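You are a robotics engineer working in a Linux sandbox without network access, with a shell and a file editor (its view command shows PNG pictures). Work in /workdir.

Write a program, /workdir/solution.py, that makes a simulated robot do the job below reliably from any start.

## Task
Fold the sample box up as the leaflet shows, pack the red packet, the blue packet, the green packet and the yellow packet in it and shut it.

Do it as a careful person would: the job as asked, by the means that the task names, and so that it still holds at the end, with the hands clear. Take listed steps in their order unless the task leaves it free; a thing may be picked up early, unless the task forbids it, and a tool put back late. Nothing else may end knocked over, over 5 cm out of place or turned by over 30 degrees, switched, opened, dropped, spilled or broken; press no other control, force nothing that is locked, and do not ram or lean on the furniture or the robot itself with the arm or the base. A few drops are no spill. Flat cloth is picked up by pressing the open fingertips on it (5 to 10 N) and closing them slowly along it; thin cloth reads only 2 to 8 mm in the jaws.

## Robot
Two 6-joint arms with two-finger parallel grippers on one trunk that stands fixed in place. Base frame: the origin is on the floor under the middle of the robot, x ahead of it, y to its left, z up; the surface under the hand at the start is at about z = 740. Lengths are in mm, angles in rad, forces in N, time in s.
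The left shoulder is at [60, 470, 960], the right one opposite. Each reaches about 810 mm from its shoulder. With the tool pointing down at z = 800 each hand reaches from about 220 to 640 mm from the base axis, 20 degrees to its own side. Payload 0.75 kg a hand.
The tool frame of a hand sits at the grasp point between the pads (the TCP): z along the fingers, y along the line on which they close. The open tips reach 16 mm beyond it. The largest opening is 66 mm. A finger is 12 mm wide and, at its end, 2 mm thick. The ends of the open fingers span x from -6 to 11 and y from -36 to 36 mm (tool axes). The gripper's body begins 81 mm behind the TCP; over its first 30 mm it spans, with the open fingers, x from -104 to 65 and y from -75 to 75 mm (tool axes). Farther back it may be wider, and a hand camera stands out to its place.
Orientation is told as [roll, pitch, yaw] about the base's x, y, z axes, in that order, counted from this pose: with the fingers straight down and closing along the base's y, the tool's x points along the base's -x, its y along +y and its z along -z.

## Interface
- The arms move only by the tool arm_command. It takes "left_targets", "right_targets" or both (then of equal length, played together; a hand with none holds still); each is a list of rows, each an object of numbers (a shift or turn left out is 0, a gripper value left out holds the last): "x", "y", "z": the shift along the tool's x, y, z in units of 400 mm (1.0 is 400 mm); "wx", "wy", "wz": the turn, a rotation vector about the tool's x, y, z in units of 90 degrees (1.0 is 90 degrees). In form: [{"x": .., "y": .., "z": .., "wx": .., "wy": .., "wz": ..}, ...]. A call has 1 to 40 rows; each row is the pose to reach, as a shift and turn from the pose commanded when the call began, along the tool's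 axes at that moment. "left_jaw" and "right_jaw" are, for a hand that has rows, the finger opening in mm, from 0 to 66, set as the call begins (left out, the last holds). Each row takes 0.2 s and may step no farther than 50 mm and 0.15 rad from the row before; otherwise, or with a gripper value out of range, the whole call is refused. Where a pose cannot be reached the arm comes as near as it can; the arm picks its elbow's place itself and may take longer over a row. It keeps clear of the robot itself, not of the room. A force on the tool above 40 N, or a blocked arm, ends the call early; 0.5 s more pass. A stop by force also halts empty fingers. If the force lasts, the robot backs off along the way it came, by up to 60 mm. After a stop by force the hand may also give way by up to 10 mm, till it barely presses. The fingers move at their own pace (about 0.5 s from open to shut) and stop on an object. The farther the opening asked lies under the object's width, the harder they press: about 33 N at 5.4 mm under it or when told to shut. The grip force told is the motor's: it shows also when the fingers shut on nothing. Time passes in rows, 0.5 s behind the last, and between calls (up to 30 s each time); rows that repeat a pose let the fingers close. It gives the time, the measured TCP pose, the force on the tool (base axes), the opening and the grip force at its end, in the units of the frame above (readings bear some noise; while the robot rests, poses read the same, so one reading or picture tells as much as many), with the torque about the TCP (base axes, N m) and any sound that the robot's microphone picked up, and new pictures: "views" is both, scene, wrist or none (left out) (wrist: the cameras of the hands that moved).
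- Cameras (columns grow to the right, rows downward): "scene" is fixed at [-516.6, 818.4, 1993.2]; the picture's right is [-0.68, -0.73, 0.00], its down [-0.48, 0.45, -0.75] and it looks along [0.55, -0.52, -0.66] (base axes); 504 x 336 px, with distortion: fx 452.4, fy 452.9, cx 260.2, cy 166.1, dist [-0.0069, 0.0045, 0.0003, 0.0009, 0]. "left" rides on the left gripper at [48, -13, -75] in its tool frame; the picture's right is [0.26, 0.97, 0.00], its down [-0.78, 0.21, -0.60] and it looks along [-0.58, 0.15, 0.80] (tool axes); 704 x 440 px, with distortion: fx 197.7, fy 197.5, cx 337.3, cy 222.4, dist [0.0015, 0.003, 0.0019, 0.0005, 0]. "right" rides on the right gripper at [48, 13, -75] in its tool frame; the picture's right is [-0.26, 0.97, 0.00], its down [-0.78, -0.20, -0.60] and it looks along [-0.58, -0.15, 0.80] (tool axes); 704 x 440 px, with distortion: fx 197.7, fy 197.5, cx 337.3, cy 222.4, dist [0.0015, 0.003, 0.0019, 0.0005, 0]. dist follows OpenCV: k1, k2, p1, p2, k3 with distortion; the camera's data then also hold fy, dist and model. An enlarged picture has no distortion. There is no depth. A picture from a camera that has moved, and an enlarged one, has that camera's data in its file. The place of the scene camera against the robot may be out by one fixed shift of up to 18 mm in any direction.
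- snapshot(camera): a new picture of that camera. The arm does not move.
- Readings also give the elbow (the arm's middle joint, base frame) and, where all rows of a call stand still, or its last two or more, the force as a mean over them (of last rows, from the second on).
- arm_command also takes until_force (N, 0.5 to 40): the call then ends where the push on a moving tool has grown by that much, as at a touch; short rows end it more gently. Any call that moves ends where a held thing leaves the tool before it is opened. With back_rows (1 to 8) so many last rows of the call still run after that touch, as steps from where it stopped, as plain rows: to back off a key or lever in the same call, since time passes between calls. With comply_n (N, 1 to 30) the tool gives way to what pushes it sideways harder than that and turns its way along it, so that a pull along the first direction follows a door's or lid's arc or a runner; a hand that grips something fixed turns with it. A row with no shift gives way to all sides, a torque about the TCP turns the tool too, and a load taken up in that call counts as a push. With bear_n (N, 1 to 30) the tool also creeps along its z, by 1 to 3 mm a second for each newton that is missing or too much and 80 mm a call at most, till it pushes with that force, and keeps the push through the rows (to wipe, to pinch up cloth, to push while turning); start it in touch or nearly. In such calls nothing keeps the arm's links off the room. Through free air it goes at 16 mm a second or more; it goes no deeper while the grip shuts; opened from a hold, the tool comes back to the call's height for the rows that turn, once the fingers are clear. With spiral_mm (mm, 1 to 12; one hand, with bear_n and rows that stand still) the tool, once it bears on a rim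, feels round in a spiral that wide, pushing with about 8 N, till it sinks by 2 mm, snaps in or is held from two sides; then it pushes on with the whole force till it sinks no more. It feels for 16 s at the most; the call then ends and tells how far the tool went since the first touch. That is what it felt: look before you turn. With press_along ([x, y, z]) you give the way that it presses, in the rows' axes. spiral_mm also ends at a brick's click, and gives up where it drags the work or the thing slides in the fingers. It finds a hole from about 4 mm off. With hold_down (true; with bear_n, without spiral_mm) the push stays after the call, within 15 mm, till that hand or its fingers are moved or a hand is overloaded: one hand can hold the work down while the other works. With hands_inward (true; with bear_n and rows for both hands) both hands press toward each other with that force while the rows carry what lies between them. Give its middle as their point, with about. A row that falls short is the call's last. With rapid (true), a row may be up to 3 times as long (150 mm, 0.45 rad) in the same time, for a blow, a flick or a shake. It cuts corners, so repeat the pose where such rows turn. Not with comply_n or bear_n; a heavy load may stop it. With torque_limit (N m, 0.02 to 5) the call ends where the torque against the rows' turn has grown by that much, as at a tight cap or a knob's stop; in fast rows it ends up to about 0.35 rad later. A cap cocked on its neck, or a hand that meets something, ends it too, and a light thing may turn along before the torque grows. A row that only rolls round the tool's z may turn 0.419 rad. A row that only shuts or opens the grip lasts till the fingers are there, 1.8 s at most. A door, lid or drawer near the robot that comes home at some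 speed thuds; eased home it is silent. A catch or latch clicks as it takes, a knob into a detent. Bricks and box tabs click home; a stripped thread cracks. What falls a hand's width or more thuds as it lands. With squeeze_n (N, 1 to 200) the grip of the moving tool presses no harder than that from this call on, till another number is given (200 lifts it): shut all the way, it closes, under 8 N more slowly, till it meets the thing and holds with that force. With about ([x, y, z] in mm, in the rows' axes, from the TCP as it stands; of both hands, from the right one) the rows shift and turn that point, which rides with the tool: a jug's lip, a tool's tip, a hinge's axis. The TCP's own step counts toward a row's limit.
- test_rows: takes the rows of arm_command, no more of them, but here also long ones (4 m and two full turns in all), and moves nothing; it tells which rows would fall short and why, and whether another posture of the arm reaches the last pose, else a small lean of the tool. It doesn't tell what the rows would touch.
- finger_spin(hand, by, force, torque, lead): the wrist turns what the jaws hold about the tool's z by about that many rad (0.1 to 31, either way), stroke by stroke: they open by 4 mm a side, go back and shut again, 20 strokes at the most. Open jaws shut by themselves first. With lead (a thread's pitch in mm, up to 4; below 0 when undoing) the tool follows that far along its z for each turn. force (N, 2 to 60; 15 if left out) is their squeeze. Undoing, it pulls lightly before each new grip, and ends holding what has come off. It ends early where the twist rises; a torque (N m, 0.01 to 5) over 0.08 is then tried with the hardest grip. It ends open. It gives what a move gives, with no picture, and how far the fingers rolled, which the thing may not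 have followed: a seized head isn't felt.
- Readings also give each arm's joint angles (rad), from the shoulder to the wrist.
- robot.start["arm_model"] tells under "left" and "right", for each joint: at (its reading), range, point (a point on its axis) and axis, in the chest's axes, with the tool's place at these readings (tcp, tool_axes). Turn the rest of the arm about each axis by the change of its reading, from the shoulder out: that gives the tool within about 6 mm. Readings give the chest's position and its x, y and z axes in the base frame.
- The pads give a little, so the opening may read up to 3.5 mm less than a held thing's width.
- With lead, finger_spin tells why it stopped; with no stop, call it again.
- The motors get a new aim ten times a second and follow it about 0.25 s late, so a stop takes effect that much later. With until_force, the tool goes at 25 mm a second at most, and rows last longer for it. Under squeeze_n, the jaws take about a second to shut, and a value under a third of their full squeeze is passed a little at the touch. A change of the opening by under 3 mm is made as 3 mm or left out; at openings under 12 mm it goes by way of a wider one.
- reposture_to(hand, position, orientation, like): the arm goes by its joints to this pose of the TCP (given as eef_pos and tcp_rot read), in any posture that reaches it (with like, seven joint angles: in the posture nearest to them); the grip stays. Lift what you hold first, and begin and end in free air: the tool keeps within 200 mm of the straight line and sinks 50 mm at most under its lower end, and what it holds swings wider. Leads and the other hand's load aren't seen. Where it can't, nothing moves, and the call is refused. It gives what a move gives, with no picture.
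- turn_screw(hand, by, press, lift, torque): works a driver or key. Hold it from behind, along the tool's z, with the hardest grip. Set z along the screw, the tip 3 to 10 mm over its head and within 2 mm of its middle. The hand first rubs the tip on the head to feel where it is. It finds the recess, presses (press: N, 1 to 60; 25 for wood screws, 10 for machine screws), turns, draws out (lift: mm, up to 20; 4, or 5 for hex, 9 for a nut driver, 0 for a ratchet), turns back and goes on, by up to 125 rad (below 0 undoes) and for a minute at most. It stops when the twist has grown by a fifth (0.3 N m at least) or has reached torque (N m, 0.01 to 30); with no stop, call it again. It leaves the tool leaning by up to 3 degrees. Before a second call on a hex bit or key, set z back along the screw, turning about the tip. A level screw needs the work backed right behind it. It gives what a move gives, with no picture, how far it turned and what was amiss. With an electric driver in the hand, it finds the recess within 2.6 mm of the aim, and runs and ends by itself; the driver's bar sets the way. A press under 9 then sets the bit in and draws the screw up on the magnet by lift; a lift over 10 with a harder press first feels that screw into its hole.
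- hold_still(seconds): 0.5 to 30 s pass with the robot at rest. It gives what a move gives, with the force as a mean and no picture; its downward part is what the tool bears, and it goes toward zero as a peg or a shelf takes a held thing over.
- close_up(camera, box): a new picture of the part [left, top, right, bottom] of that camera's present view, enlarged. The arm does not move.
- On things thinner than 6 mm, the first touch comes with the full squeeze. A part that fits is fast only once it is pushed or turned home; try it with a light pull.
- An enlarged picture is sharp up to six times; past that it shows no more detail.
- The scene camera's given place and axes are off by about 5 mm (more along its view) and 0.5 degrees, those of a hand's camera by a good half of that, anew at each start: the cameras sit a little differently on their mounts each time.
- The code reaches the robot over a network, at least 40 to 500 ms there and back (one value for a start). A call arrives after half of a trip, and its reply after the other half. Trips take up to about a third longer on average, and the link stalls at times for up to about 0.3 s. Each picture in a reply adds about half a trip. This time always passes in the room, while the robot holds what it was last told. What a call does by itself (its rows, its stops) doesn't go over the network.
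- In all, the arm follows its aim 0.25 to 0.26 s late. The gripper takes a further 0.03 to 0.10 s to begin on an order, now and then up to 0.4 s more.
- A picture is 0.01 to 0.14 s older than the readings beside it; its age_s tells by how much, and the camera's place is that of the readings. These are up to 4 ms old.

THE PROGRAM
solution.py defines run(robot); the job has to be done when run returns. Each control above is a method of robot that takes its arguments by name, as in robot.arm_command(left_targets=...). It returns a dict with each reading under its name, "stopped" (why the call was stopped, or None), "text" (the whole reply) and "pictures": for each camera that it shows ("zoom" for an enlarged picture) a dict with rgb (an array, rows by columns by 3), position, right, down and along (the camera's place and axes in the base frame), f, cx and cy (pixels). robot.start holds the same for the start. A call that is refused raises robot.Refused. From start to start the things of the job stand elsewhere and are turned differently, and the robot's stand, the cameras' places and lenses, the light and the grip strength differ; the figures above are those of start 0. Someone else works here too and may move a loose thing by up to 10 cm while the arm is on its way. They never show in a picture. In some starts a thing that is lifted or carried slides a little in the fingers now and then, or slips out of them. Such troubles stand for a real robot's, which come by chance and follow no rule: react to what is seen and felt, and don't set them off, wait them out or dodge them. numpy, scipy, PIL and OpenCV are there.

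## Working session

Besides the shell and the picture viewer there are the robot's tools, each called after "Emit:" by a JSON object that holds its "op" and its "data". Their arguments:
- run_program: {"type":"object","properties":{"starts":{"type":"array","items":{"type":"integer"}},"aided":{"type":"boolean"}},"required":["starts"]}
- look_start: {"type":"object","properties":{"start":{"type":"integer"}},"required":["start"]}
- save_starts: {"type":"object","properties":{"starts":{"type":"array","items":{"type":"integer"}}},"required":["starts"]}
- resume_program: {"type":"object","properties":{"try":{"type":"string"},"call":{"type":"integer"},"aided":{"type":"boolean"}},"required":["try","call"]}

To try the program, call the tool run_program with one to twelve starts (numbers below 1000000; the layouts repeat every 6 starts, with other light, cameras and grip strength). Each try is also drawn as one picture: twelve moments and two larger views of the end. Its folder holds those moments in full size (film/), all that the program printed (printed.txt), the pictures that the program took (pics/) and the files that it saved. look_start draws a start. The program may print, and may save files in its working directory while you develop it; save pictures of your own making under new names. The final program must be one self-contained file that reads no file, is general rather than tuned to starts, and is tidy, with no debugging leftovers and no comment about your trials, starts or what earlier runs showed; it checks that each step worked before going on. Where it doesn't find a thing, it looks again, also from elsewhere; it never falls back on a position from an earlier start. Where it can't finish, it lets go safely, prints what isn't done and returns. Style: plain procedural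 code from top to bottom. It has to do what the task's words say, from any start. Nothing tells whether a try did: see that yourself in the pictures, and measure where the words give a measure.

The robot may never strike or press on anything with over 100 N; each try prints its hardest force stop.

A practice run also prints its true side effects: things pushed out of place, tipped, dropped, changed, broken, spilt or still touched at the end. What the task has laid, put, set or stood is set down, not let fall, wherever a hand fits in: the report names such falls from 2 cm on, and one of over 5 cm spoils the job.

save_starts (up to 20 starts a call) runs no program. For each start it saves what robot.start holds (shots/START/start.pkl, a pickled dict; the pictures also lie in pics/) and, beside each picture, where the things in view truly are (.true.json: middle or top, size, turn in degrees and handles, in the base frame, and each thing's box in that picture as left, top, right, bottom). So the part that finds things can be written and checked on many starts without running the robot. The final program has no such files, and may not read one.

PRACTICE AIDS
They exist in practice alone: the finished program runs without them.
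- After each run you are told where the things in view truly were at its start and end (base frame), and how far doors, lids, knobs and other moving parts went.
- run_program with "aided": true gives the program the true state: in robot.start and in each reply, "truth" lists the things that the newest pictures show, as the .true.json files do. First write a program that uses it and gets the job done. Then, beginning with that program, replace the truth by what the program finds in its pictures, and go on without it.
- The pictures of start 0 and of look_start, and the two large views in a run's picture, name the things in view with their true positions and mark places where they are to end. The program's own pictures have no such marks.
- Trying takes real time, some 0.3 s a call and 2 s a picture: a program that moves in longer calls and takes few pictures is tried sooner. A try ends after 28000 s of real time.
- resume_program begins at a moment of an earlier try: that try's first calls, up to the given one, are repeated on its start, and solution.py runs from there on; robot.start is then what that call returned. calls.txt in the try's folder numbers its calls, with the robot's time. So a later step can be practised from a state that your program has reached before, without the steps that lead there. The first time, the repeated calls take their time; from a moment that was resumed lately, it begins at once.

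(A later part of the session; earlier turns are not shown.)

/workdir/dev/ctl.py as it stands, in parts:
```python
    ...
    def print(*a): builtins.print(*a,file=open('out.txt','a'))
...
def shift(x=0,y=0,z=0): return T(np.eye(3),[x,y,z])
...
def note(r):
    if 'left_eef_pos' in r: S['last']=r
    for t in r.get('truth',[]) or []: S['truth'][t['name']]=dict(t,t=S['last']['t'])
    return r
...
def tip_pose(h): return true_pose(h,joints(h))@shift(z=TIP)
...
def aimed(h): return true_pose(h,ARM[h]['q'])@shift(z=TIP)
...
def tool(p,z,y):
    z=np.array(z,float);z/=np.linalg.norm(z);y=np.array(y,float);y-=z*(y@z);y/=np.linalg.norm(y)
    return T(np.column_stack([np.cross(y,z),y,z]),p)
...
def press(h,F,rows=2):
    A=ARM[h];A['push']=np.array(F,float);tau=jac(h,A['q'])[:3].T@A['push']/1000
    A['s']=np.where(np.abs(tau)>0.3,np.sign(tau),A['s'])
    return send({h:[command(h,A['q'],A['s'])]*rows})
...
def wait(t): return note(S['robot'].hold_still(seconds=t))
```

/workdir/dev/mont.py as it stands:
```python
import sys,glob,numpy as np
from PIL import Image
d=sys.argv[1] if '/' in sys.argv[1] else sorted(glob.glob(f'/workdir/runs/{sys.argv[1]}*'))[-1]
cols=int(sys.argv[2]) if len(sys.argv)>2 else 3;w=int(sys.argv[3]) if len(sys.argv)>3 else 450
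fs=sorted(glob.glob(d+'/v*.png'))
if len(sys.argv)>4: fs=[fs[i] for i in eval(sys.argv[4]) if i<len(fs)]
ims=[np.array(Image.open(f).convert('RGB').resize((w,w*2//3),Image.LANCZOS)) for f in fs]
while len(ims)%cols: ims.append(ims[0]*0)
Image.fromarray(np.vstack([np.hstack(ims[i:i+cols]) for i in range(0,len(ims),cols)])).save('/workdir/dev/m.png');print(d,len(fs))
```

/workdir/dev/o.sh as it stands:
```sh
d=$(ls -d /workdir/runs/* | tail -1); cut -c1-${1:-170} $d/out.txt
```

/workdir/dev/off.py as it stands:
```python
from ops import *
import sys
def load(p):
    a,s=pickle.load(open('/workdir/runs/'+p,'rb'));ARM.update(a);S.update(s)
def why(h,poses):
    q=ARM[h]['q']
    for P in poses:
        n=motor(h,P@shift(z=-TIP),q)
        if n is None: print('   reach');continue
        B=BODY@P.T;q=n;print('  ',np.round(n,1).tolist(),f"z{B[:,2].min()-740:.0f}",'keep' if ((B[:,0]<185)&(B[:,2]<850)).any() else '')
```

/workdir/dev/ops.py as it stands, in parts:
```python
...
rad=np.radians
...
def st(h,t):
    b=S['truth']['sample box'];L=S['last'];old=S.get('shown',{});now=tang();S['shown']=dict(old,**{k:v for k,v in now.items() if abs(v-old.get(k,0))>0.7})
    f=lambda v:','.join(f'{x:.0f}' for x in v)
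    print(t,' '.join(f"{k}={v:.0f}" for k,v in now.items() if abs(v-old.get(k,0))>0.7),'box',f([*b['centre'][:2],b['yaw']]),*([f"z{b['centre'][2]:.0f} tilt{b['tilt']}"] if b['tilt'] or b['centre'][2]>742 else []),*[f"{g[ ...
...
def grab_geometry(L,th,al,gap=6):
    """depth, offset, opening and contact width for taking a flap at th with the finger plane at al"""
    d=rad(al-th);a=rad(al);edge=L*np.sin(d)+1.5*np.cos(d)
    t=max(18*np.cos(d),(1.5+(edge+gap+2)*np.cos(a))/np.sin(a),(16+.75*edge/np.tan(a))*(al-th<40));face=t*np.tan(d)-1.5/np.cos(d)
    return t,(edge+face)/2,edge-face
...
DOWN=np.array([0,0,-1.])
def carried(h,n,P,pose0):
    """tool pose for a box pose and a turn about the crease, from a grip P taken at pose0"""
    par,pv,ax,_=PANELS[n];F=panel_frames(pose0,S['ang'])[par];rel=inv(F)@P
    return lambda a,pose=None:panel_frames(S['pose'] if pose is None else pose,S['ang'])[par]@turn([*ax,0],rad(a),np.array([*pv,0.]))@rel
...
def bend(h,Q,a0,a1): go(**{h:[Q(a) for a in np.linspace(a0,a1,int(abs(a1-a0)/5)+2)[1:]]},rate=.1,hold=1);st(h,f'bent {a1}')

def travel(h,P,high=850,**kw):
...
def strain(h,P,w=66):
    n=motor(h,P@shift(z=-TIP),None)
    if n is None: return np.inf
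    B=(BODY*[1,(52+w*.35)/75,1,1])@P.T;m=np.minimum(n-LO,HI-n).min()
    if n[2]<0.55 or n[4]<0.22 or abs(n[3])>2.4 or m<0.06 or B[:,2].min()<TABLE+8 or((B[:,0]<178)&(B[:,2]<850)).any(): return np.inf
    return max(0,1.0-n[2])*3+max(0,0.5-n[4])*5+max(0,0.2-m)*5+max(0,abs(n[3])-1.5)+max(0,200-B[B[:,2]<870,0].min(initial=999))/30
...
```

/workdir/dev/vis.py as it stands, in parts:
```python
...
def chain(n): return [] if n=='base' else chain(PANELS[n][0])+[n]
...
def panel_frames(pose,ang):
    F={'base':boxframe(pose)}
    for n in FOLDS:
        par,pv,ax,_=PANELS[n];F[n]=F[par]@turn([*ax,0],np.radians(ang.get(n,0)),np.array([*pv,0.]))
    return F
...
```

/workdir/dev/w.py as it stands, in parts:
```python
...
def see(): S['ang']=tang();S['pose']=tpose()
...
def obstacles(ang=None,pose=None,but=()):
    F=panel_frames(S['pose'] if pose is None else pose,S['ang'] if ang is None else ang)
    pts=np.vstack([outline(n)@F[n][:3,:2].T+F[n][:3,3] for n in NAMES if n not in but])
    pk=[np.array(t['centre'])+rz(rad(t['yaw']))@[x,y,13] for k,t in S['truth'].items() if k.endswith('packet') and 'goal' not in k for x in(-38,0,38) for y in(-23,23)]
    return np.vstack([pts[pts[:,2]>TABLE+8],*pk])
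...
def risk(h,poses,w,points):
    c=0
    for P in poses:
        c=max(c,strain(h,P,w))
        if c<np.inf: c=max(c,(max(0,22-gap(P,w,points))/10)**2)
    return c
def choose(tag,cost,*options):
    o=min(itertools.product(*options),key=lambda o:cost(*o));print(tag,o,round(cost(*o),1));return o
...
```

```bash
sh /workdir/dev/o.sh; cd /workdir; python3 dev/mont.py $(ls -d runs/* | tail -1) 2 480 2>&1 | tail -1
```

```text
 squeezed side+=90 fear-=90 fear+=91 front=90 top=98 inner=49 box 419,40,1 l: e 1,0,-1 F -3,2,20 w2/24 r: e 0,3,2 F -3,-3,6 w31/6 t561
 eased fear+=90 inner=47 box 419,40,1 r: e 2,0,2 F -6,-8,2 w35/2 t563
 rolled front=89 top=92 inner=68 box 420,41,1 r: e 3,0,3 F 5,6,0 w20/24 t565
 level inner=69 box 419,39,0 r: e 1,-1,4 F -5,-7,3 w20/24 t566
[]
 eased top=92 inner=64 box 419,39,0 r: e 1,-1,5 F -4,-6,4 w25/2 t568
 rolled side+=89 top=74 inner=97 box 419,40,0 r: e 1,1,5 F 3,3,-0 w14/23 t570
 level  box 419,39,0 r: e 1,-1,5 F -6,-8,7 w14/22 t572
[]
 eased top=76 inner=91 box 419,39,0 r: e 1,-1,1 F -4,-6,2 w18/2 t573
 rolled side+=88 front=90 top=70 inner=109 box 419,39,0 r: e 1,1,1 F 3,5,0 w11/24 t575
 level top=80 inner=100 box 419,39,0 r: e 1,-1,1 F -5,-7,2 w8/18 t576
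['heard: click, click']
 pushed  box 419,39,0 r: e 2,-1,1 F 4,6,9 w8/18 t578
 open inner=99 box 419,39,0 r: e 1,-3,-0 F 3,4,-1 w29/0 t580
 away  box 419,39,0 r: e -0,-3,-0 F -0,-1,-3 w29/0 t582
 away  box 420,39,0 l: e 1,1,0 F 2,-3,-2 w36/0 t590
checkpoint rolled t 597.6 call 236
runs/046_start2 2
```

```bash
cd /workdir
cat >> dev/w.py <<'E'
FLAP={'side':(50.,(-55,-25,0,25,55)),'wing':(42.,(198,222,246)),'tuck':(41.5,(-60,-30,0,30,60))}
def crease(n,s):
    par,pv,ax,_=PANELS[n];F=panel_frames(S['pose'],S['ang'])[par];u=F[:3,:3]@[*ax,0];up=F[:3,2]
    return (F@[*(np.array(pv)+s*np.abs(ax)),0,1])[:3],u,np.cross(up,u),up
def across(n,s,lean,k):
    """tool poses in the plane at al about a crease, the tip t from it and b to the outer side"""
    c,u,o,up=crease(n,s)
    def pose(al,t,b=0):
        d=o*np.cos(rad(al))+up*np.sin(rad(al));e=np.cross(d,u)*np.sign(np.cross(up,u)@o)
        return tool(c+d*t+e*b,-d*np.cos(rad(lean))+u*np.sin(rad(lean)),k*e)@shift(-3)
    return pose
def kids(n): return [m for m in NAMES if n in chain(m)]
def straddle(n,N=8.5,F=27,hands=HANDS):
    L,places=FLAP[n[:4]];th=rad(S['ang'].get(n,0));pts=obstacles(but=kids(n))
    def path(s,k,w):
        X=across(n,s,0,k);b=np.sqrt((w-3*(w>65))**2-(L*np.sin(th))**2)-L*np.cos(th)
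        return lambda a,up=0:shift(z=up)@X(90+a,b*np.sin(rad(a))+HALF*np.cos(rad(a))+1,w/2+.3-b*np.cos(rad(a))+HALF*np.sin(rad(a)))
    a0=np.degrees(np.arcsin(L*np.sin(th)/63))*0-2.4
    h,s,k,top=choose('straddle',lambda h,s,k,top:risk(h,[path(s,k,66)(a) for a in(0,top/2,top)],60,pts)+(54-top)/12,hands,places,(1,-1),(54,48,42))
    Q=path(s,k,66);travel(h,Q(a0,30),**{h+'_jaw':66});go(**{h:Q(a0,8)},step=15,free=True)
    go(**{h:Q(a0)},step=3);press(h,12*DOWN)
    jaw(h,44,rows=1,squeeze_n=5);Q=path(s,k,S['last'][h+'_width']);st(h,' squeeze')
    go(**{h:Q(1)},push={h:F*DOWN},rate=.04);st(h,' 1')
    go(**{h:Q(4)},rate=.03,squeeze_n=N);st(h,' 4')
    go(**{h:[Q(a) for a in np.linspace(8,top,11)]},rate=0.08);st(h,f' {top}')
    if S['last'][h+'_grip_force']>3: wait(6)
    go(**{h:[Q(a) for a in np.linspace(top,top-15,4)]},push={h:12*DOWN});jaw(h,66,rows=1)
    go(**{h:Q(top-15,40)},push={h:0*DOWN},step=12);st(h,' away')
def fold(n,want=135,hold=9,hands=HANDS):
    L,places=FLAP[n[:4]];th=S['ang'][n];here=S['pose'];pts=obstacles(but=kids(n));ends={}
    def cost(h,s,lean,k,d):
        al=th+d;flat=d<40
        if al<55 or(flat and th<34): return np.inf
        t,b,w=grab_geometry(L,th,al);X=across(n,s,lean,k);c=risk(h,[X(al,t,b),shift(z=20)@X(al,t+45,b)],66,pts)
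        if c==np.inf: return c
        Q=carried(h,n,X(al,22) if flat else X(al,t,b),here);a=start=al if flat else th
        while a<want:
            r=risk(h,[Q(min(a+8,want)-start)],3 if flat else w,pts)
            if r>4: break
            a=min(a+8,want);c=max(c,r)
        ends[h,s,lean,k,d]=a;return c+(want-a)/6+abs(lean)/40+d/30
    h,s,lean,k,d=o=choose('fold',cost,hands,places[::2],(0,-12,12),(1,-1),(0,10,20,27,34,44,50));end=ends[o];al=th+d;flat=d<40
    t,b,w=grab_geometry(L,th,al);w=abs(w);X=across(n,s,lean,k);Q=lambda dt=0,db=0:X(al,t+dt,b+db);c,u,o,up=crease(n,s)
    if flat:
        travel(h,shift(z=20)@Q(45),**{h+'_jaw':min(66,w+28)});go(**{h:Q(38)},step=15,free=True);go(**{h:Q()},step=8)
    else:
        travel(h,shift(z=20)@Q(45,6),**{h+'_jaw':min(66,w+30)});go(**{h:Q(25,7)},step=15,free=True)
        go(**{h:Q(3,6)},step=8);jaw(h,w+14,rows=1);go(**{h:Q()},step=5)
    st(h,' around');jaw(h,0 if flat else max(0,w-12),rows=1,squeeze_n=20 if flat else 12);st(h,' grip')
    P=aimed(h);start=th
    if flat:
        P=tip_pose(h);e=P[:3,1]*np.sign(P[:3,1]@o);S['pose']=here=here+[*(o[:2]*(e@(P[:3,3]-c))/(e@o)),0];start=al
    Q=carried(h,n,P,here);R=lambda x:Q(x-start)
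    go(**{h:[R(x) for x in np.linspace(start,end,int(abs(end-start)/5)+2)[1:]]},push={h:2*DOWN});wait(hold if end>120 else 4);st(h,f' held {end:.0f}')
    back=max(end*0.62+2,start if not flat else 60);back=next(x for x in np.arange(back,end+5,3) if strain(h,R(x))<np.inf);bend(h,R,end,back)
    jaw(h,min(66,S['last'][h+'_width']+26),rows=1)
    go(**{h:shift(z=10)@R(back)@shift(z=-45)},push={h:0*DOWN},step=12);st(h,' away');return h
def flap(n):
    for i in range(7):
        th=S['ang'].get(n,0)
        if th>78: return
        if th<15: straddle(n)
        else: fold(n)
        note(S['robot'].snapshot(camera='scene'));see()
E
cat > dev/p3.py <<'E'
import sys;sys.path.insert(0,'/workdir/dev')
from off import load
from w import *
import w
load('046_start2/ck_rolled.pkl');S['truth']={}
for h in HANDS: ARM[h]['cal'][:]=0
got={}
def ch(tag,cost,*options):
    o=min(itertools.product(*options),key=lambda o:cost(*o));got['c']=cost(*o);got['o']=o;raise StopIteration
w.choose=ch
def c(f,*a):
    try: f(*a)
    except StopIteration: pass
    return got['c']
f=lambda v:f"{min(v,9):1.0f}" if v<99 else '-'
names=sys.argv[1].split(',');base={} if 'side' in names[0] else dict(front=90,top=90,inner=90,**{k+s:88 for k in('side','fear','bear') for s in'+-'})
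for yaw in eval(sys.argv[2]):
  print('yaw',yaw,names,eval(sys.argv[4]))
  for y in eval(sys.argv[3]):
    o=[]
    for x in eval(sys.argv[4]):
        S['pose']=np.array([x,y,rad(yaw)]);t=[]
        for n in names:
            S['ang']=dict(base);a=c(straddle,n);S['ang'][n]=25;b=c(fold,n,90,0,('left',));S['ang'][n]=45;t.append(f(a)+f(b)+f(c(fold,n,135,0,('left',))))
        o.append(' '.join(t))
    print(f'{y:4d}',' | '.join(o),flush=True)
E
cd dev; (time timeout 550 python3 p3.py wing-,wing+,tuck "(0,15,30)" "(-60,-10,40)" "(420,450,480)") > /tmp/o1 2>&1 &
cd /workdir/dev; time timeout 550 python3 p3.py side-,side+ "(-6,5,20,43)" "(30,90,150,210)" "(380,410,440,470)"; wait; cat /tmp/o1
```

```text
yaw -6 ['side-', 'side+'] (380, 410, 440, 470)
  30 0-4 --7 | 132 --9 | 232 --- | -33 ---
  90 0-4 0-5 | 032 1-8 | 121 --9 | 122 ---
 150 0-7 072 | 042 0-6 | 021 1-7 | 021 --9
 210 1-7 032 | 042 072 | 021 1-7 | 021 1-8
yaw 5 ['side-', 'side+'] (380, 410, 440, 470)
  30 1-8 1-3 | 182 --7 | 122 --9 | 222 ---
  90 1-7 032 | 042 0-2 | 021 1-7 | 111 --9
 150 0-7 021 | 032 072 | 021 0-5 | 010 1-8
 210 0-7 021 | 032 022 | 021 072 | 010 1-7
yaw 20 ['side-', 'side+'] (380, 410, 440, 470)
  30 2-9 021 | 052 032 | 122 2-3 | 121 --7
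  90 1-7 021 | 032 021 | 021 032 | 021 1-3
 150 0-3 011 | 021 021 | 021 022 | 011 032
 210 0-2 011 | 021 021 | 011 021 | 010 032
yaw 43 ['side-', 'side+'] (380, 410, 440, 470)
  30 1-7 010 | 032 010 | 021 021 | 021 021
  90 022 010 | 021 010 | 021 011 | 010 021
 150 021 010 | 021 010 | 010 010 | 010 011
 210 021 010 | 010 010 | 010 010 | 010 011
yaw 0 ['wing-', 'wing+', 'tuck'] (420, 450, 480)
 -60 021 0-6 010 | 011 1-7 010 | 121 --9 010
 -10 021 072 010 | 021 0-7 010 | 021 1-7 010
  40 021 132 010 | 021 1-2 010 | 021 1-7 010
yaw 15 ['wing-', 'wing+', 'tuck'] (420, 450, 480)
 -60 --8 021 021 | 0-2 021 021 | 021 032 021
 -10 --8 011 020 | 0-2 021 010 | 021 021 020
  40 --8 011 010 | 0-2 021 010 | 021 021 010
yaw 30 ['wing-', 'wing+', 'tuck'] (420, 450, 480)
 -60 --9 010 021 | --9 010 021 | 1-7 010 122
 -10 --9 010 021 | --9 010 021 | 1-7 010 021
  40 --9 010 021 | --9 010 021 | 1-7 010 021

real	0m25.987s
user	0m25.233s
sys	0m0.140s
real	0m39.607s
user	1m3.697s
sys	0m0.298s
```

```bash
cd /workdir; ls dev; wc -l dev/*.py; cat solution.py
```

```text
__pycache__
ak.py
an1.py
an2.py
an3.py
an4.py
an5.py
an6.py
ctl.py
e1.py
e2.py
e3.py
fits.pkl
kin.py
lib0.py
m.png
m2.png
mont.py
montage.py
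o.sh
off.py
ops.py
p1.py
p2.py
p3.py
rect.npy
rect.py
top.py
vis.py
w.py
   29 dev/ak.py
   27 dev/an1.py
   26 dev/an2.py
   21 dev/an3.py
   23 dev/an4.py
   18 dev/an5.py
   14 dev/an6.py
  209 dev/ctl.py
   32 dev/e1.py
    8 dev/e2.py
   24 dev/e3.py
   13 dev/kin.py
   64 dev/lib0.py
    9 dev/mont.py
   17 dev/montage.py
   10 dev/off.py
  182 dev/ops.py
   13 dev/p1.py
   29 dev/p2.py
   26 dev/p3.py
   23 dev/rect.py
   15 dev/top.py
  121 dev/vis.py
  198 dev/w.py
 1151 total
import sys; sys.path.insert(0,'/workdir/dev')
from w import *
def run(robot):
    restore(robot,'/workdir/runs/044_start2/ck_over.pkl');S['calls']=215
    latch();see();travel('left',park('left'));shot('rolled',(0,-20,30),150);checkpoint('rolled')
```

```bash
cd /workdir/dev; cat ak.py; cat ctl.py
```

```text
import numpy as np
from scipy.spatial.transform import Rotation as Rot
SH={'left':np.array([60,470,960.]),'right':np.array([60,-470,960.])}; SG={'left':-1,'right':1}
UP=np.array([59.6,0,300.]); FORE=300.; HAND=199.75
LO=np.array([-3.054,-1.815,0.035,-3.054,-1.8326,-3.054]);HI=np.array([3.054,1.2217,3.107,3.054,2.199,3.054])
def rz(a): c,s=np.cos(a),np.sin(a); return np.array([[c,-s,0],[s,c,0],[0,0,1]])
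def ry(a): c,s=np.cos(a),np.sin(a); return np.array([[c,0,s],[0,1,0],[-s,0,c]])
def rx(a): c,s=np.cos(a),np.sin(a); return np.array([[1,0,0],[0,c,-s],[0,s,c]])
def frames(h,q):
    s=SG[h];R1=rz(s*q[0]);R2=R1@ry(q[1]);e=SH[h]+R2@UP;R3=R2@ry(q[2]);w=e+R3[:,2]*FORE;R4=R3@rz(s*q[3]);R5=R4@ry(q[4]);R6=R5@rz(s*q[5])
    p=w+R6[:,2]*HAND
    M=np.eye(4);M[:3,:3]=R6;M[:3,3]=p
    ax=np.array([s*R1[:,2],R1[:,1],R2[:,1],s*R3[:,2],R4[:,1],s*R5[:,2]]);pt=np.array([SH[h],SH[h],e,w,w,w])
    return M,ax,pt
def fk(h,q): return frames(h,q)[0]
def jac(h,q):
    M,ax,pt=frames(h,q); return np.vstack([np.cross(ax,M[:3,3]-pt).T,ax.T])
def ik(h,M,near=None):
    s=SG[h];w=M[:3,3]-HAND*M[:3,2]-SH[h];t=np.arctan2(w[1],w[0]);r=np.hypot(w[0],w[1]);a=np.linalg.norm(UP);be=np.arctan2(UP[0],UP[2])
    c=(r*r+w[2]**2-a*a-FORE**2)/(2*a*FORE)
    if c>1: return None
    e=np.arccos(c);q2=np.arctan2(r,w[2])-np.arctan2(FORE*np.sin(e),a+FORE*c)-be;q3=e+be
    W=(rz(t)@ry(q2+q3)).T@M[:3,:3]
    b=np.arccos(np.clip(W[2,2],-1,1));al=np.arctan2(W[1,2],W[0,2]);ga=np.arctan2(W[2,1],-W[2,0])
    return np.array([s*t,q2,q3,s*al,b,s*ga])
def grav(h,q):
    M,ax,pt=frames(h,q)
    coms=[(0.6*pt[2]+0.4*pt[1],0.8,2),(0.5*(pt[2]+pt[3]),0.75,3),(pt[3]+M[:3,2]*90,0.8,6)]
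    return np.array([sum(np.cross(c-pt[j],[0,0,-9.81*m])@ax[j]/1000 for c,m,n in coms if j<n) for j in range(6)])
import numpy as np, cv2, pickle
from PIL import Image
from scipy.spatial.transform import Rotation as Rot
from ak import *
from vis import *
np.set_printoptions(precision=1,suppress=True,linewidth=220)
R0=np.diag([-1.,1,-1]); HANDS=('left','right'); TIP=16.
S={'truth':{},'ang':{},'n':0}; ARM={h:{} for h in HANDS}
inv=np.linalg.inv; LOG=[]
import builtins,os
if 'runs' in os.getcwd():
    def print(*a): builtins.print(*a,file=open('out.txt','a'))
def twist(v,about=np.zeros(3)):
    R=Rot.from_rotvec(v[3:6]).as_matrix();return T(R,v[:3]+about-R@about)
def diff(A,B): return np.r_[A[:3,3]-B[:3,3],Rot.from_matrix(A[:3,:3]@B[:3,:3].T).as_rotvec()]
def shift(x=0,y=0,z=0): return T(np.eye(3),[x,y,z])
def reading(h,r=None):
    r=r or S['last'];return T(Rot.from_euler('xyz',r[h+'_tcp_rot']).as_matrix()@R0,r[h+'_eef_pos'])
def joints(h,r=None):
    r=r or S['last'];q=np.array(r[h+'_joint angles'])[[0,1,3,4,5,6]]
    J=jac(h,q)*np.r_[[1/0.1]*3,[1/0.0004]*3][:,None];e=diff(reading(h,r),fk(h,q))*np.r_[[1/0.1]*3,[1/0.0004]*3]
    return q+np.linalg.solve(J.T@J+np.eye(6)/0.0007**2,J.T@e)
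def note(r):
    if 'left_eef_pos' in r: S['last']=r
    for t in r.get('truth',[]) or []: S['truth'][t['name']]=dict(t,t=S['last']['t'])
    return r
CAL_SD=np.r_[.025,.012,.012,.06,.04,.06,2.5,2.5,2.5,.004,.004,.004,15,15,4,.006,.006,.04]
STIFF=np.array([55,280,240,80,120,30.])
MID=np.array([430,0,740.])
def true_pose(h,q,cal=None):
    cal=ARM[h]['cal'] if cal is None else cal
    return twist(cal[12:],MID)@fk(h,q+cal[:6])
def cam_pose(h,q,cal=None):
    cal=ARM[h]['cal'] if cal is None else cal
    return true_pose(h,q,cal)@ARM[h]['mount']@twist(cal[6:12])
def motor(h,M,near):
    cal=ARM[h]['cal'];q=ik(h,inv(twist(cal[12:],MID))@M,None if near is None else near+cal[:6])
    return None if q is None else q-cal[:6]
def tip_pose(h): return true_pose(h,joints(h))@shift(z=TIP)
def lag_features(h,q,s):
    J=jac(h,q);c=fk(h,q)[:3,3]-MID;K=np.eye(6);K[:3,3:]=np.cross(np.eye(3),c).T
    return np.hstack([np.diag(s),-np.diag(grav(h,q)),-np.linalg.solve(J.T@J+np.diag([1,1,1,.01,.01,.01])*1e-1,J.T@K) if False else -np.linalg.solve(J,K)])
def init(robot):
    S['robot']=Count(robot);note(robot.start)
    for h in HANDS:
        A=ARM[h];q=joints(h);A['cal']=np.zeros(18);A['views']=[];A['s']=np.zeros(6);A['bias']=np.zeros(6);A['q']=q
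        A['mount']=inv(reading(h))@ortho(cam_of(robot.start['pictures'][h]))
        A['lag']=np.r_[3.5,13,8,2,2,4.5,0,2.8,3,14,5,0,np.zeros(6)]/1000
        A['lagP']=np.diag(np.r_[1e-3,2e-3,2e-3,1e-3,1e-3,1.5e-3,1e-5,.5e-3,1e-3,5e-3,5e-3,1e-5,3,3,4,.004,.004,.004]**2)
        A['cmd']=fk(h,q-A['lag'][6:12]*grav(h,q));A['cmd'][:3,:3]=R0
def command(h,q,s):
    A=ARM[h];J=jac(h,q);tau=(J[:3]+np.cross(J[3:].T,fk(h,q)[:3,2]*TIP).T).T@A.get('push',np.zeros(3))/1000
    return inv(twist(A['lag'][12:],MID))@fk(h,q+A['lag'][:6]*s-A['lag'][6:12]*grav(h,q)+A['bias']+tau/STIFF)
def learn_lag(h):
    A=ARM[h];q=joints(h);use=np.abs(A['s'])>0.99
    if q[2]<0.5 or abs(q[4])<0.25 or not use.any(): return
    e=(A['q']-q+A['bias'])[use];Hm=lag_features(h,q,A['s'])[use]
    R=np.diag((np.array([2,3,5,4,4,4])[use]/1000)**2);Sg=Hm@A['lagP']@Hm.T+R
    if e@np.linalg.solve(Sg,e)>25: A['lagP'][12:,12:]+=np.diag([15,15,15,.02,.02,.02])**2;Sg=Hm@A['lagP']@Hm.T+R
    K=A['lagP']@Hm.T@inv(Sg);A['lag']=A['lag']+K@e;A['lagP']=A['lagP']-K@Hm@A['lagP']
def interp(A,B,f):
    d=diff(B,A);return T(Rot.from_rotvec(d[3:]*f).as_matrix()@A[:3,:3],A[:3,3]+d[:3]*f)
def row(A,B):
    D=inv(A)@B;w=Rot.from_matrix(D[:3,:3]).as_rotvec()/(np.pi/2);p=D[:3,3]/400
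    return dict(zip(('x','y','z','wx','wy','wz'),[float(v) for v in np.r_[p,w]]))
def send(seq,views=None,**kw):
    fine={h:[] for h in seq};prev={h:ARM[h]['cmd'] for h in seq}
    for i in range(len(next(iter(seq.values())))):
        D=[diff(seq[h][i],prev[h]) for h in seq];k=max(int(max(np.linalg.norm(d[:3])/46,np.linalg.norm(d[3:])/0.14))+1 for d in D)
        for h in seq: fine[h]+=[interp(prev[h],seq[h][i],(j+1)/k) for j in range(k)];prev[h]=seq[h][i]
    seq=fine;N=len(next(iter(seq.values())))
    for a in range(0,N,40):
        args={h+'_targets':[row(ARM[h]['cmd'],P) for P in seq[h][a:a+40]] for h in seq}
        if views and a+40>=N: args['views']=views
        r=note(S['robot'].arm_command(**args,**kw))
        for h in seq: ARM[h]['cmd']=seq[h][a:a+40][-1]
        LOG.append(({h:seq[h][a:a+40] for h in seq},{h:(ARM[h]['cmd'],ARM[h]['q'].copy(),ARM[h]['s'].copy()) for h in HANDS},{k:v for k,v in r.items() if k not in('pictures','truth')}));pickle.dump(LOG,open('log.pkl','wb'))
        if r['stopped'] or 'short' in r['text']: print('STOP',r['stopped'],[l for l in r['text'].split('\n') if 'short' in l])
        if r['stopped'] or 'short' in r['text']:
            for h in HANDS if r['stopped'] else seq:
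                A=ARM[h];q=joints(h);g=A['lag'][6:12]*grav(h,q)
                if r['stopped'] and A.get('push',np.zeros(3))[2]>-6: q=q-np.sign(g)*np.maximum(np.abs(g)-A['lag'][:6],0)
                A['cmd']=inv(twist(A['lag'][12:],MID))@fk(h,q);A['lagP'][12:,12:]+=np.diag([6,6,6,.01,.01,.01])**2
                if h in seq: A['q']=joints(h)
            rest={h:[command(h,ARM[h]['q'],ARM[h]['s'])]*2 for h in HANDS if h not in seq}
            if rest and r['stopped']: send(rest)
            break
    return r
def aimed(h): return true_pose(h,ARM[h]['q'])@shift(z=TIP)
def go(left=None,right=None,step=28,rate=0.1,hold=0,free=False,push=None,**kw):
    paths={h:(p if isinstance(p,list) else [p]) for h,p in(('left',left),('right',right)) if p is not None}
    n=max(len(p) for p in paths.values());seq={h:[] for h in paths};prev={h:aimed(h) for h in paths}
    for i in range(n):
        nx={h:p[min(i,len(p)-1)] for h,p in paths.items()};D=[diff(nx[h],prev[h]) for h in paths]
        k=max(1,*[int(np.ceil(max(np.linalg.norm(d[:3])/step,np.linalg.norm(d[3:])/rate)-1e-6)) for d in D])
        for h in paths:
            A=ARM[h];F0=A.get('push',np.zeros(3));F1=F0
            if push is not None and h in push: F1=np.atleast_2d(push[h]);F1=F1[min(i,len(F1)-1)]
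            for j in range(k):
                M=interp(prev[h],nx[h],(j+1)/k);q=motor(h,M@shift(z=-TIP),A['q']);A['push']=F0+(F1-F0)*(j+1)/k
                if q is None or (q<LO).any() or (q>HI).any(): raise RuntimeError(f'out of reach {h} {M[:3,3]} {q}')
                dq=q-A['q'];A['s']=np.clip(A['s']+dq/0.002,-1,1);A['bias']*=np.exp(-np.abs(dq).max()/0.3);A['q']=q
                seq[h].append(command(h,q,A['s']))
        prev=nx
    for h in paths: seq[h]+=[seq[h][-1]]*hold
    r=send(seq,**kw)
    if r['stopped'] and 'held' in r['stopped']:
        h=next(iter(paths));i=int(np.argmin([np.linalg.norm(diff(P,aimed(h))*[1,1,1,100,100,100]) for P in paths[h]]))
        cut=lambda p:p[min(i+1,len(p)-1):]
        return go(**{g:cut(p) for g,p in paths.items()},step=step,rate=rate,hold=hold,push=push and {g:cut(np.atleast_2d(f)) for g,f in push.items()})
    if r['stopped']: raise RuntimeError(r['stopped'])
    if free:
        for h in paths: learn_lag(h)
    return r
def settle(h,tol=1.0,tries=3):
    A=ARM[h]
    for i in range(tries):
        q=joints(h);e=A['q']-q;J=jac(h,q)
        if np.linalg.norm(J[:3]@e)<tol: break
        big=np.abs(e)*np.maximum(np.linalg.norm(J[:3],axis=0),100)>0.35*tol
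        A['bias']+=np.where(big,e*np.where(np.sign(e)*A['s']>0.9,1,0.5),0);A['s']=np.where(big,np.sign(e),A['s'])
        send({h:[command(h,A['q'],A['s'])]*2})
    return i
def jaw(h,w,rows=3,**kw): return send({h:[ARM[h]['cmd']]*rows},**{h+'_jaw':w},**kw)
def tool(p,z,y):
    z=np.array(z,float);z/=np.linalg.norm(z);y=np.array(y,float);y-=z*(y@z);y/=np.linalg.norm(y)
    return T(np.column_stack([np.cross(y,z),y,z]),p)
def solve_cal(h):
    A=ARM[h];x=A['cal']/CAL_SD
    def res(x): return np.concatenate([L@diff(cam_pose(h,q,x*CAL_SD),C) for q,C,L in A['views']])
    for it in range(4):
        r=res(x);J=np.column_stack([(res(x+e*1e-3)-r)/1e-3 for e in np.eye(18)])
        w=np.repeat(1/(1+(r.reshape(-1,6)**2).sum(1)/(30 if it>1 else 1e9)),6)
        Hh=J.T@(J*w[:,None])+np.eye(18);x=x-np.linalg.solve(Hh,J.T@(w*r)+x)
    A['cal']=x*CAL_SD;A['calP']=inv(Hh)*np.outer(CAL_SD,CAL_SD)
    return (res(x).reshape(-1,6)**2).sum(1)
def cal_view(h,r):
    A=ARM[h];p=r['pictures'][h];q=joints(h,r);C0=cam_pose(h,q)
    sched=[(30,1),(20,1),(12,1),(8,1),(5,1),(3,0),(2,0)]
    C,n,fr,Hh,U=fit_cam(p,C0,S['pose'],{},sched[0 if len(A['views'])<3 else 1:])
    if n>100 and fr>0.85:
        cov=inv(Hh)*9+np.diag([.2]*3+[.001]*3)**2
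        A['views'].append((q,C,np.linalg.cholesky(inv(cov)).T));chi=solve_cal(h)
    d=diff(C,C0);print('cal',h,n,round(fr,2),d[:3],np.degrees(d[3:]),chi if n>100 and fr>0.85 else None)
def lean_out(h,p,deg):
    o=np.array(p)-SH[h];o[2]=0;o/=np.linalg.norm(o);return o*np.sin(np.radians(deg))+[0,0,-np.cos(np.radians(deg))]
def park(h): return tool((330,400*(1 if h=='left' else -1),960),(0,0,-1),(0,1,0))
def calibrate():
    B=boxframe(S['pose'])
    for h in HANDS: cal_view(h,S['robot'].start)
    for h,o,sy in(('left','right',1),('right','left',-1)):
        go(**{o:park(o)},free=True)
        for (x,y,z),ln,side,ya in(((-70,60,150),5,0,0),((-110,120,90),25,.3,-60),((-20,90,110),15,-.3,50),((20,0,130),40,0,-30),((-100,-20,100),10,.25,-85),((-60,50,70),35,-.25,25)):
            p=(B@[x,y*sy+(0 if sy>0 else -40),z,1])[:3]
            for extra in range(0,60,5):
                zz=lean_out(h,p,ln+extra);zz=zz+side*sy*np.cross([0,0,1],lean_out(h,p,90));a=S['pose'][2]+np.radians(ya*sy)
                P=tool(p,zz,(-np.sin(a),np.cos(a),0));q=motor(h,P@shift(z=-TIP),None)
                if q is not None and q[2]>0.65: break
            r=go(**{h:P},free=True,hold=1,views='wrist');print('   err',diff(tip_pose(h),aimed(h))[:3]);cal_view(h,r)
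        print(h,ARM[h]['cal'][:6]*1000,ARM[h]['cal'][6:9],ARM[h]['cal'][12:15],'lag',ARM[h]['lag'][:12]*1000,ARM[h]['lag'][12:15],ARM[h]['lag'][15:]*1000)
    go(right=park('right'),free=True)
# ---- development helpers
TN={'side-':'left side','side+':'right side','fear-':'left front ear','fear+':'right front ear','bear-':'left back ear','bear+':'right back ear','front':'front wall','top':'wall top','inner':'inner wall','back':'back wall','lid':'lid','tuck':'lid flap','wing-':'left lid wing','wing+':'right lid wing'}
def tang(): return {k:S['truth']['sample box '+v]['now'] for k,v in TN.items() if 'sample box '+v in S['truth']}
def tpose():
    b=S['truth']['sample box'];return np.array([*b['centre'][:2],np.radians(b['yaw'])])
def rep(tag,*hs):
    b=S['truth']['sample box'];B=inv(boxframe(S['pose']));t=S['last']['t']
    s=f"{tag} t{t:.0f} box {b['centre']} {b['yaw']} tilt {b['tilt']} "+' '.join(f"{k}={v:.0f}"+('' if S['truth']['sample box '+TN[k]]['t']==t else '?') for k,v in tang().items() if abs(v)>0.9)
    for h in hs: s+=f" | {h[0]} tip {(B@tip_pose(h))[:3,3]} err {B[:3,:3]@diff(tip_pose(h),aimed(h))[:3]} F {B[:3,:3]@S['last'][h+'_force']} w {S['last'][h+'_width']}"
    snd=[l for l in S['last']['text'].split('\n') if 'sound' in l or 'click' in l or 'hear' in l]
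    print(s,*snd)
def scene_at(X,half,name=None):
    p=S.get('scene') or S['robot'].start['pictures'].get('scene') or note(S['robot'].snapshot(camera='scene'))['pictures']['scene'];S['scene']={k:v for k,v in p.items() if k!='rgb'}
    (u,v),Y=project(p,cam_of(p),np.array(X,float));s=half*p['f']/Y[2]
    z=note(S['robot'].close_up(camera='scene',box=[int(b) for b in(max(0,u-1.5*s),max(0,v-s),min(504,u+1.5*s),min(336,v+s))]))['pictures']['zoom']
    S['n']+=1;im=z['rgb'].astype(float);im=np.clip(im*110/np.median(im),0,255).astype(np.uint8)
    cv2.putText(im,str(name),(5,20),0,0.6,(255,255,0),2);Image.fromarray(im).save(f"v{S['n']:03d}.png");return z
def shot(name,at=(0,0,20),half=170): return scene_at((boxframe(S['pose'])@[*at,1])[:3],half,name)
def checkpoint(name):
    pickle.dump((ARM,{k:v for k,v in S.items() if k not in('robot','last')}),open(f'ck_{name}.pkl','wb'));print('checkpoint',name,'t',S['last']['t'],'call',S.get('calls'))
class Count:
    def __init__(s,r): s.r=r;s.start=r.start;s.Refused=r.Refused
    def __getattr__(s,k):
        def f(**kw):
            S['calls']=S.get('calls',0)+1;return getattr(s.r,k)(**kw)
        return f
def restore(robot,path):
    a,s=pickle.load(open(path,'rb'));ARM.update(a);S.update(s);S['robot']=Count(robot);S['n']=0;S.setdefault('calls',15);note(robot.start)
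def bt(p,z,y): return boxframe(S['pose'])@tool(p,z,y)

def press(h,F,rows=2):
    A=ARM[h];A['push']=np.array(F,float);tau=jac(h,A['q'])[:3].T@A['push']/1000
    A['s']=np.where(np.abs(tau)>0.3,np.sign(tau),A['s'])
    return send({h:[command(h,A['q'],A['s'])]*rows})
def finger(p,z,y,side,w=66):
    """tip pose that puts the inner edge of one fingertip at p"""
    return bt(p,z,y)@shift(-3.3,-side*(w/2+0.3),-1)
def wshot(h,name,X=None,half=45):
    """wrist close-up round a point given in the tool frame"""
    X=np.array([3,0,16.] if X is None else X,float);p=S.get('w'+h)
    if p is None: p=S['w'+h]={k:v for k,v in note(S['robot'].snapshot(camera=h))['pictures'][h].items() if k not in('rgb','feat')}
    (u,v),Y=project(p,ARM[h]['mount'],X);s=half*p['f']/Y[2]
    z=note(S['robot'].close_up(camera=h,box=[int(b) for b in(max(0,u-1.5*s),max(0,v-s),min(704,u+1.5*s),min(440,v+s))]))['pictures']['zoom']
    S['n']+=1;im=z['rgb'].astype(float);im=np.clip(im*110/np.median(im),0,255).astype(np.uint8)
    cv2.putText(im,str(name),(5,30),0,1,(255,255,0),2);Image.fromarray(im).save(f"v{S['n']:03d}.png");return z
def fing(h,side):
    w=S['last'][h+'_width'];return (inv(boxframe(S['pose']))@tip_pose(h)@shift(3.3,side*(w/2+0.3),1))[:3,3]
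def wait(t): return note(S['robot'].hold_still(seconds=t))
```

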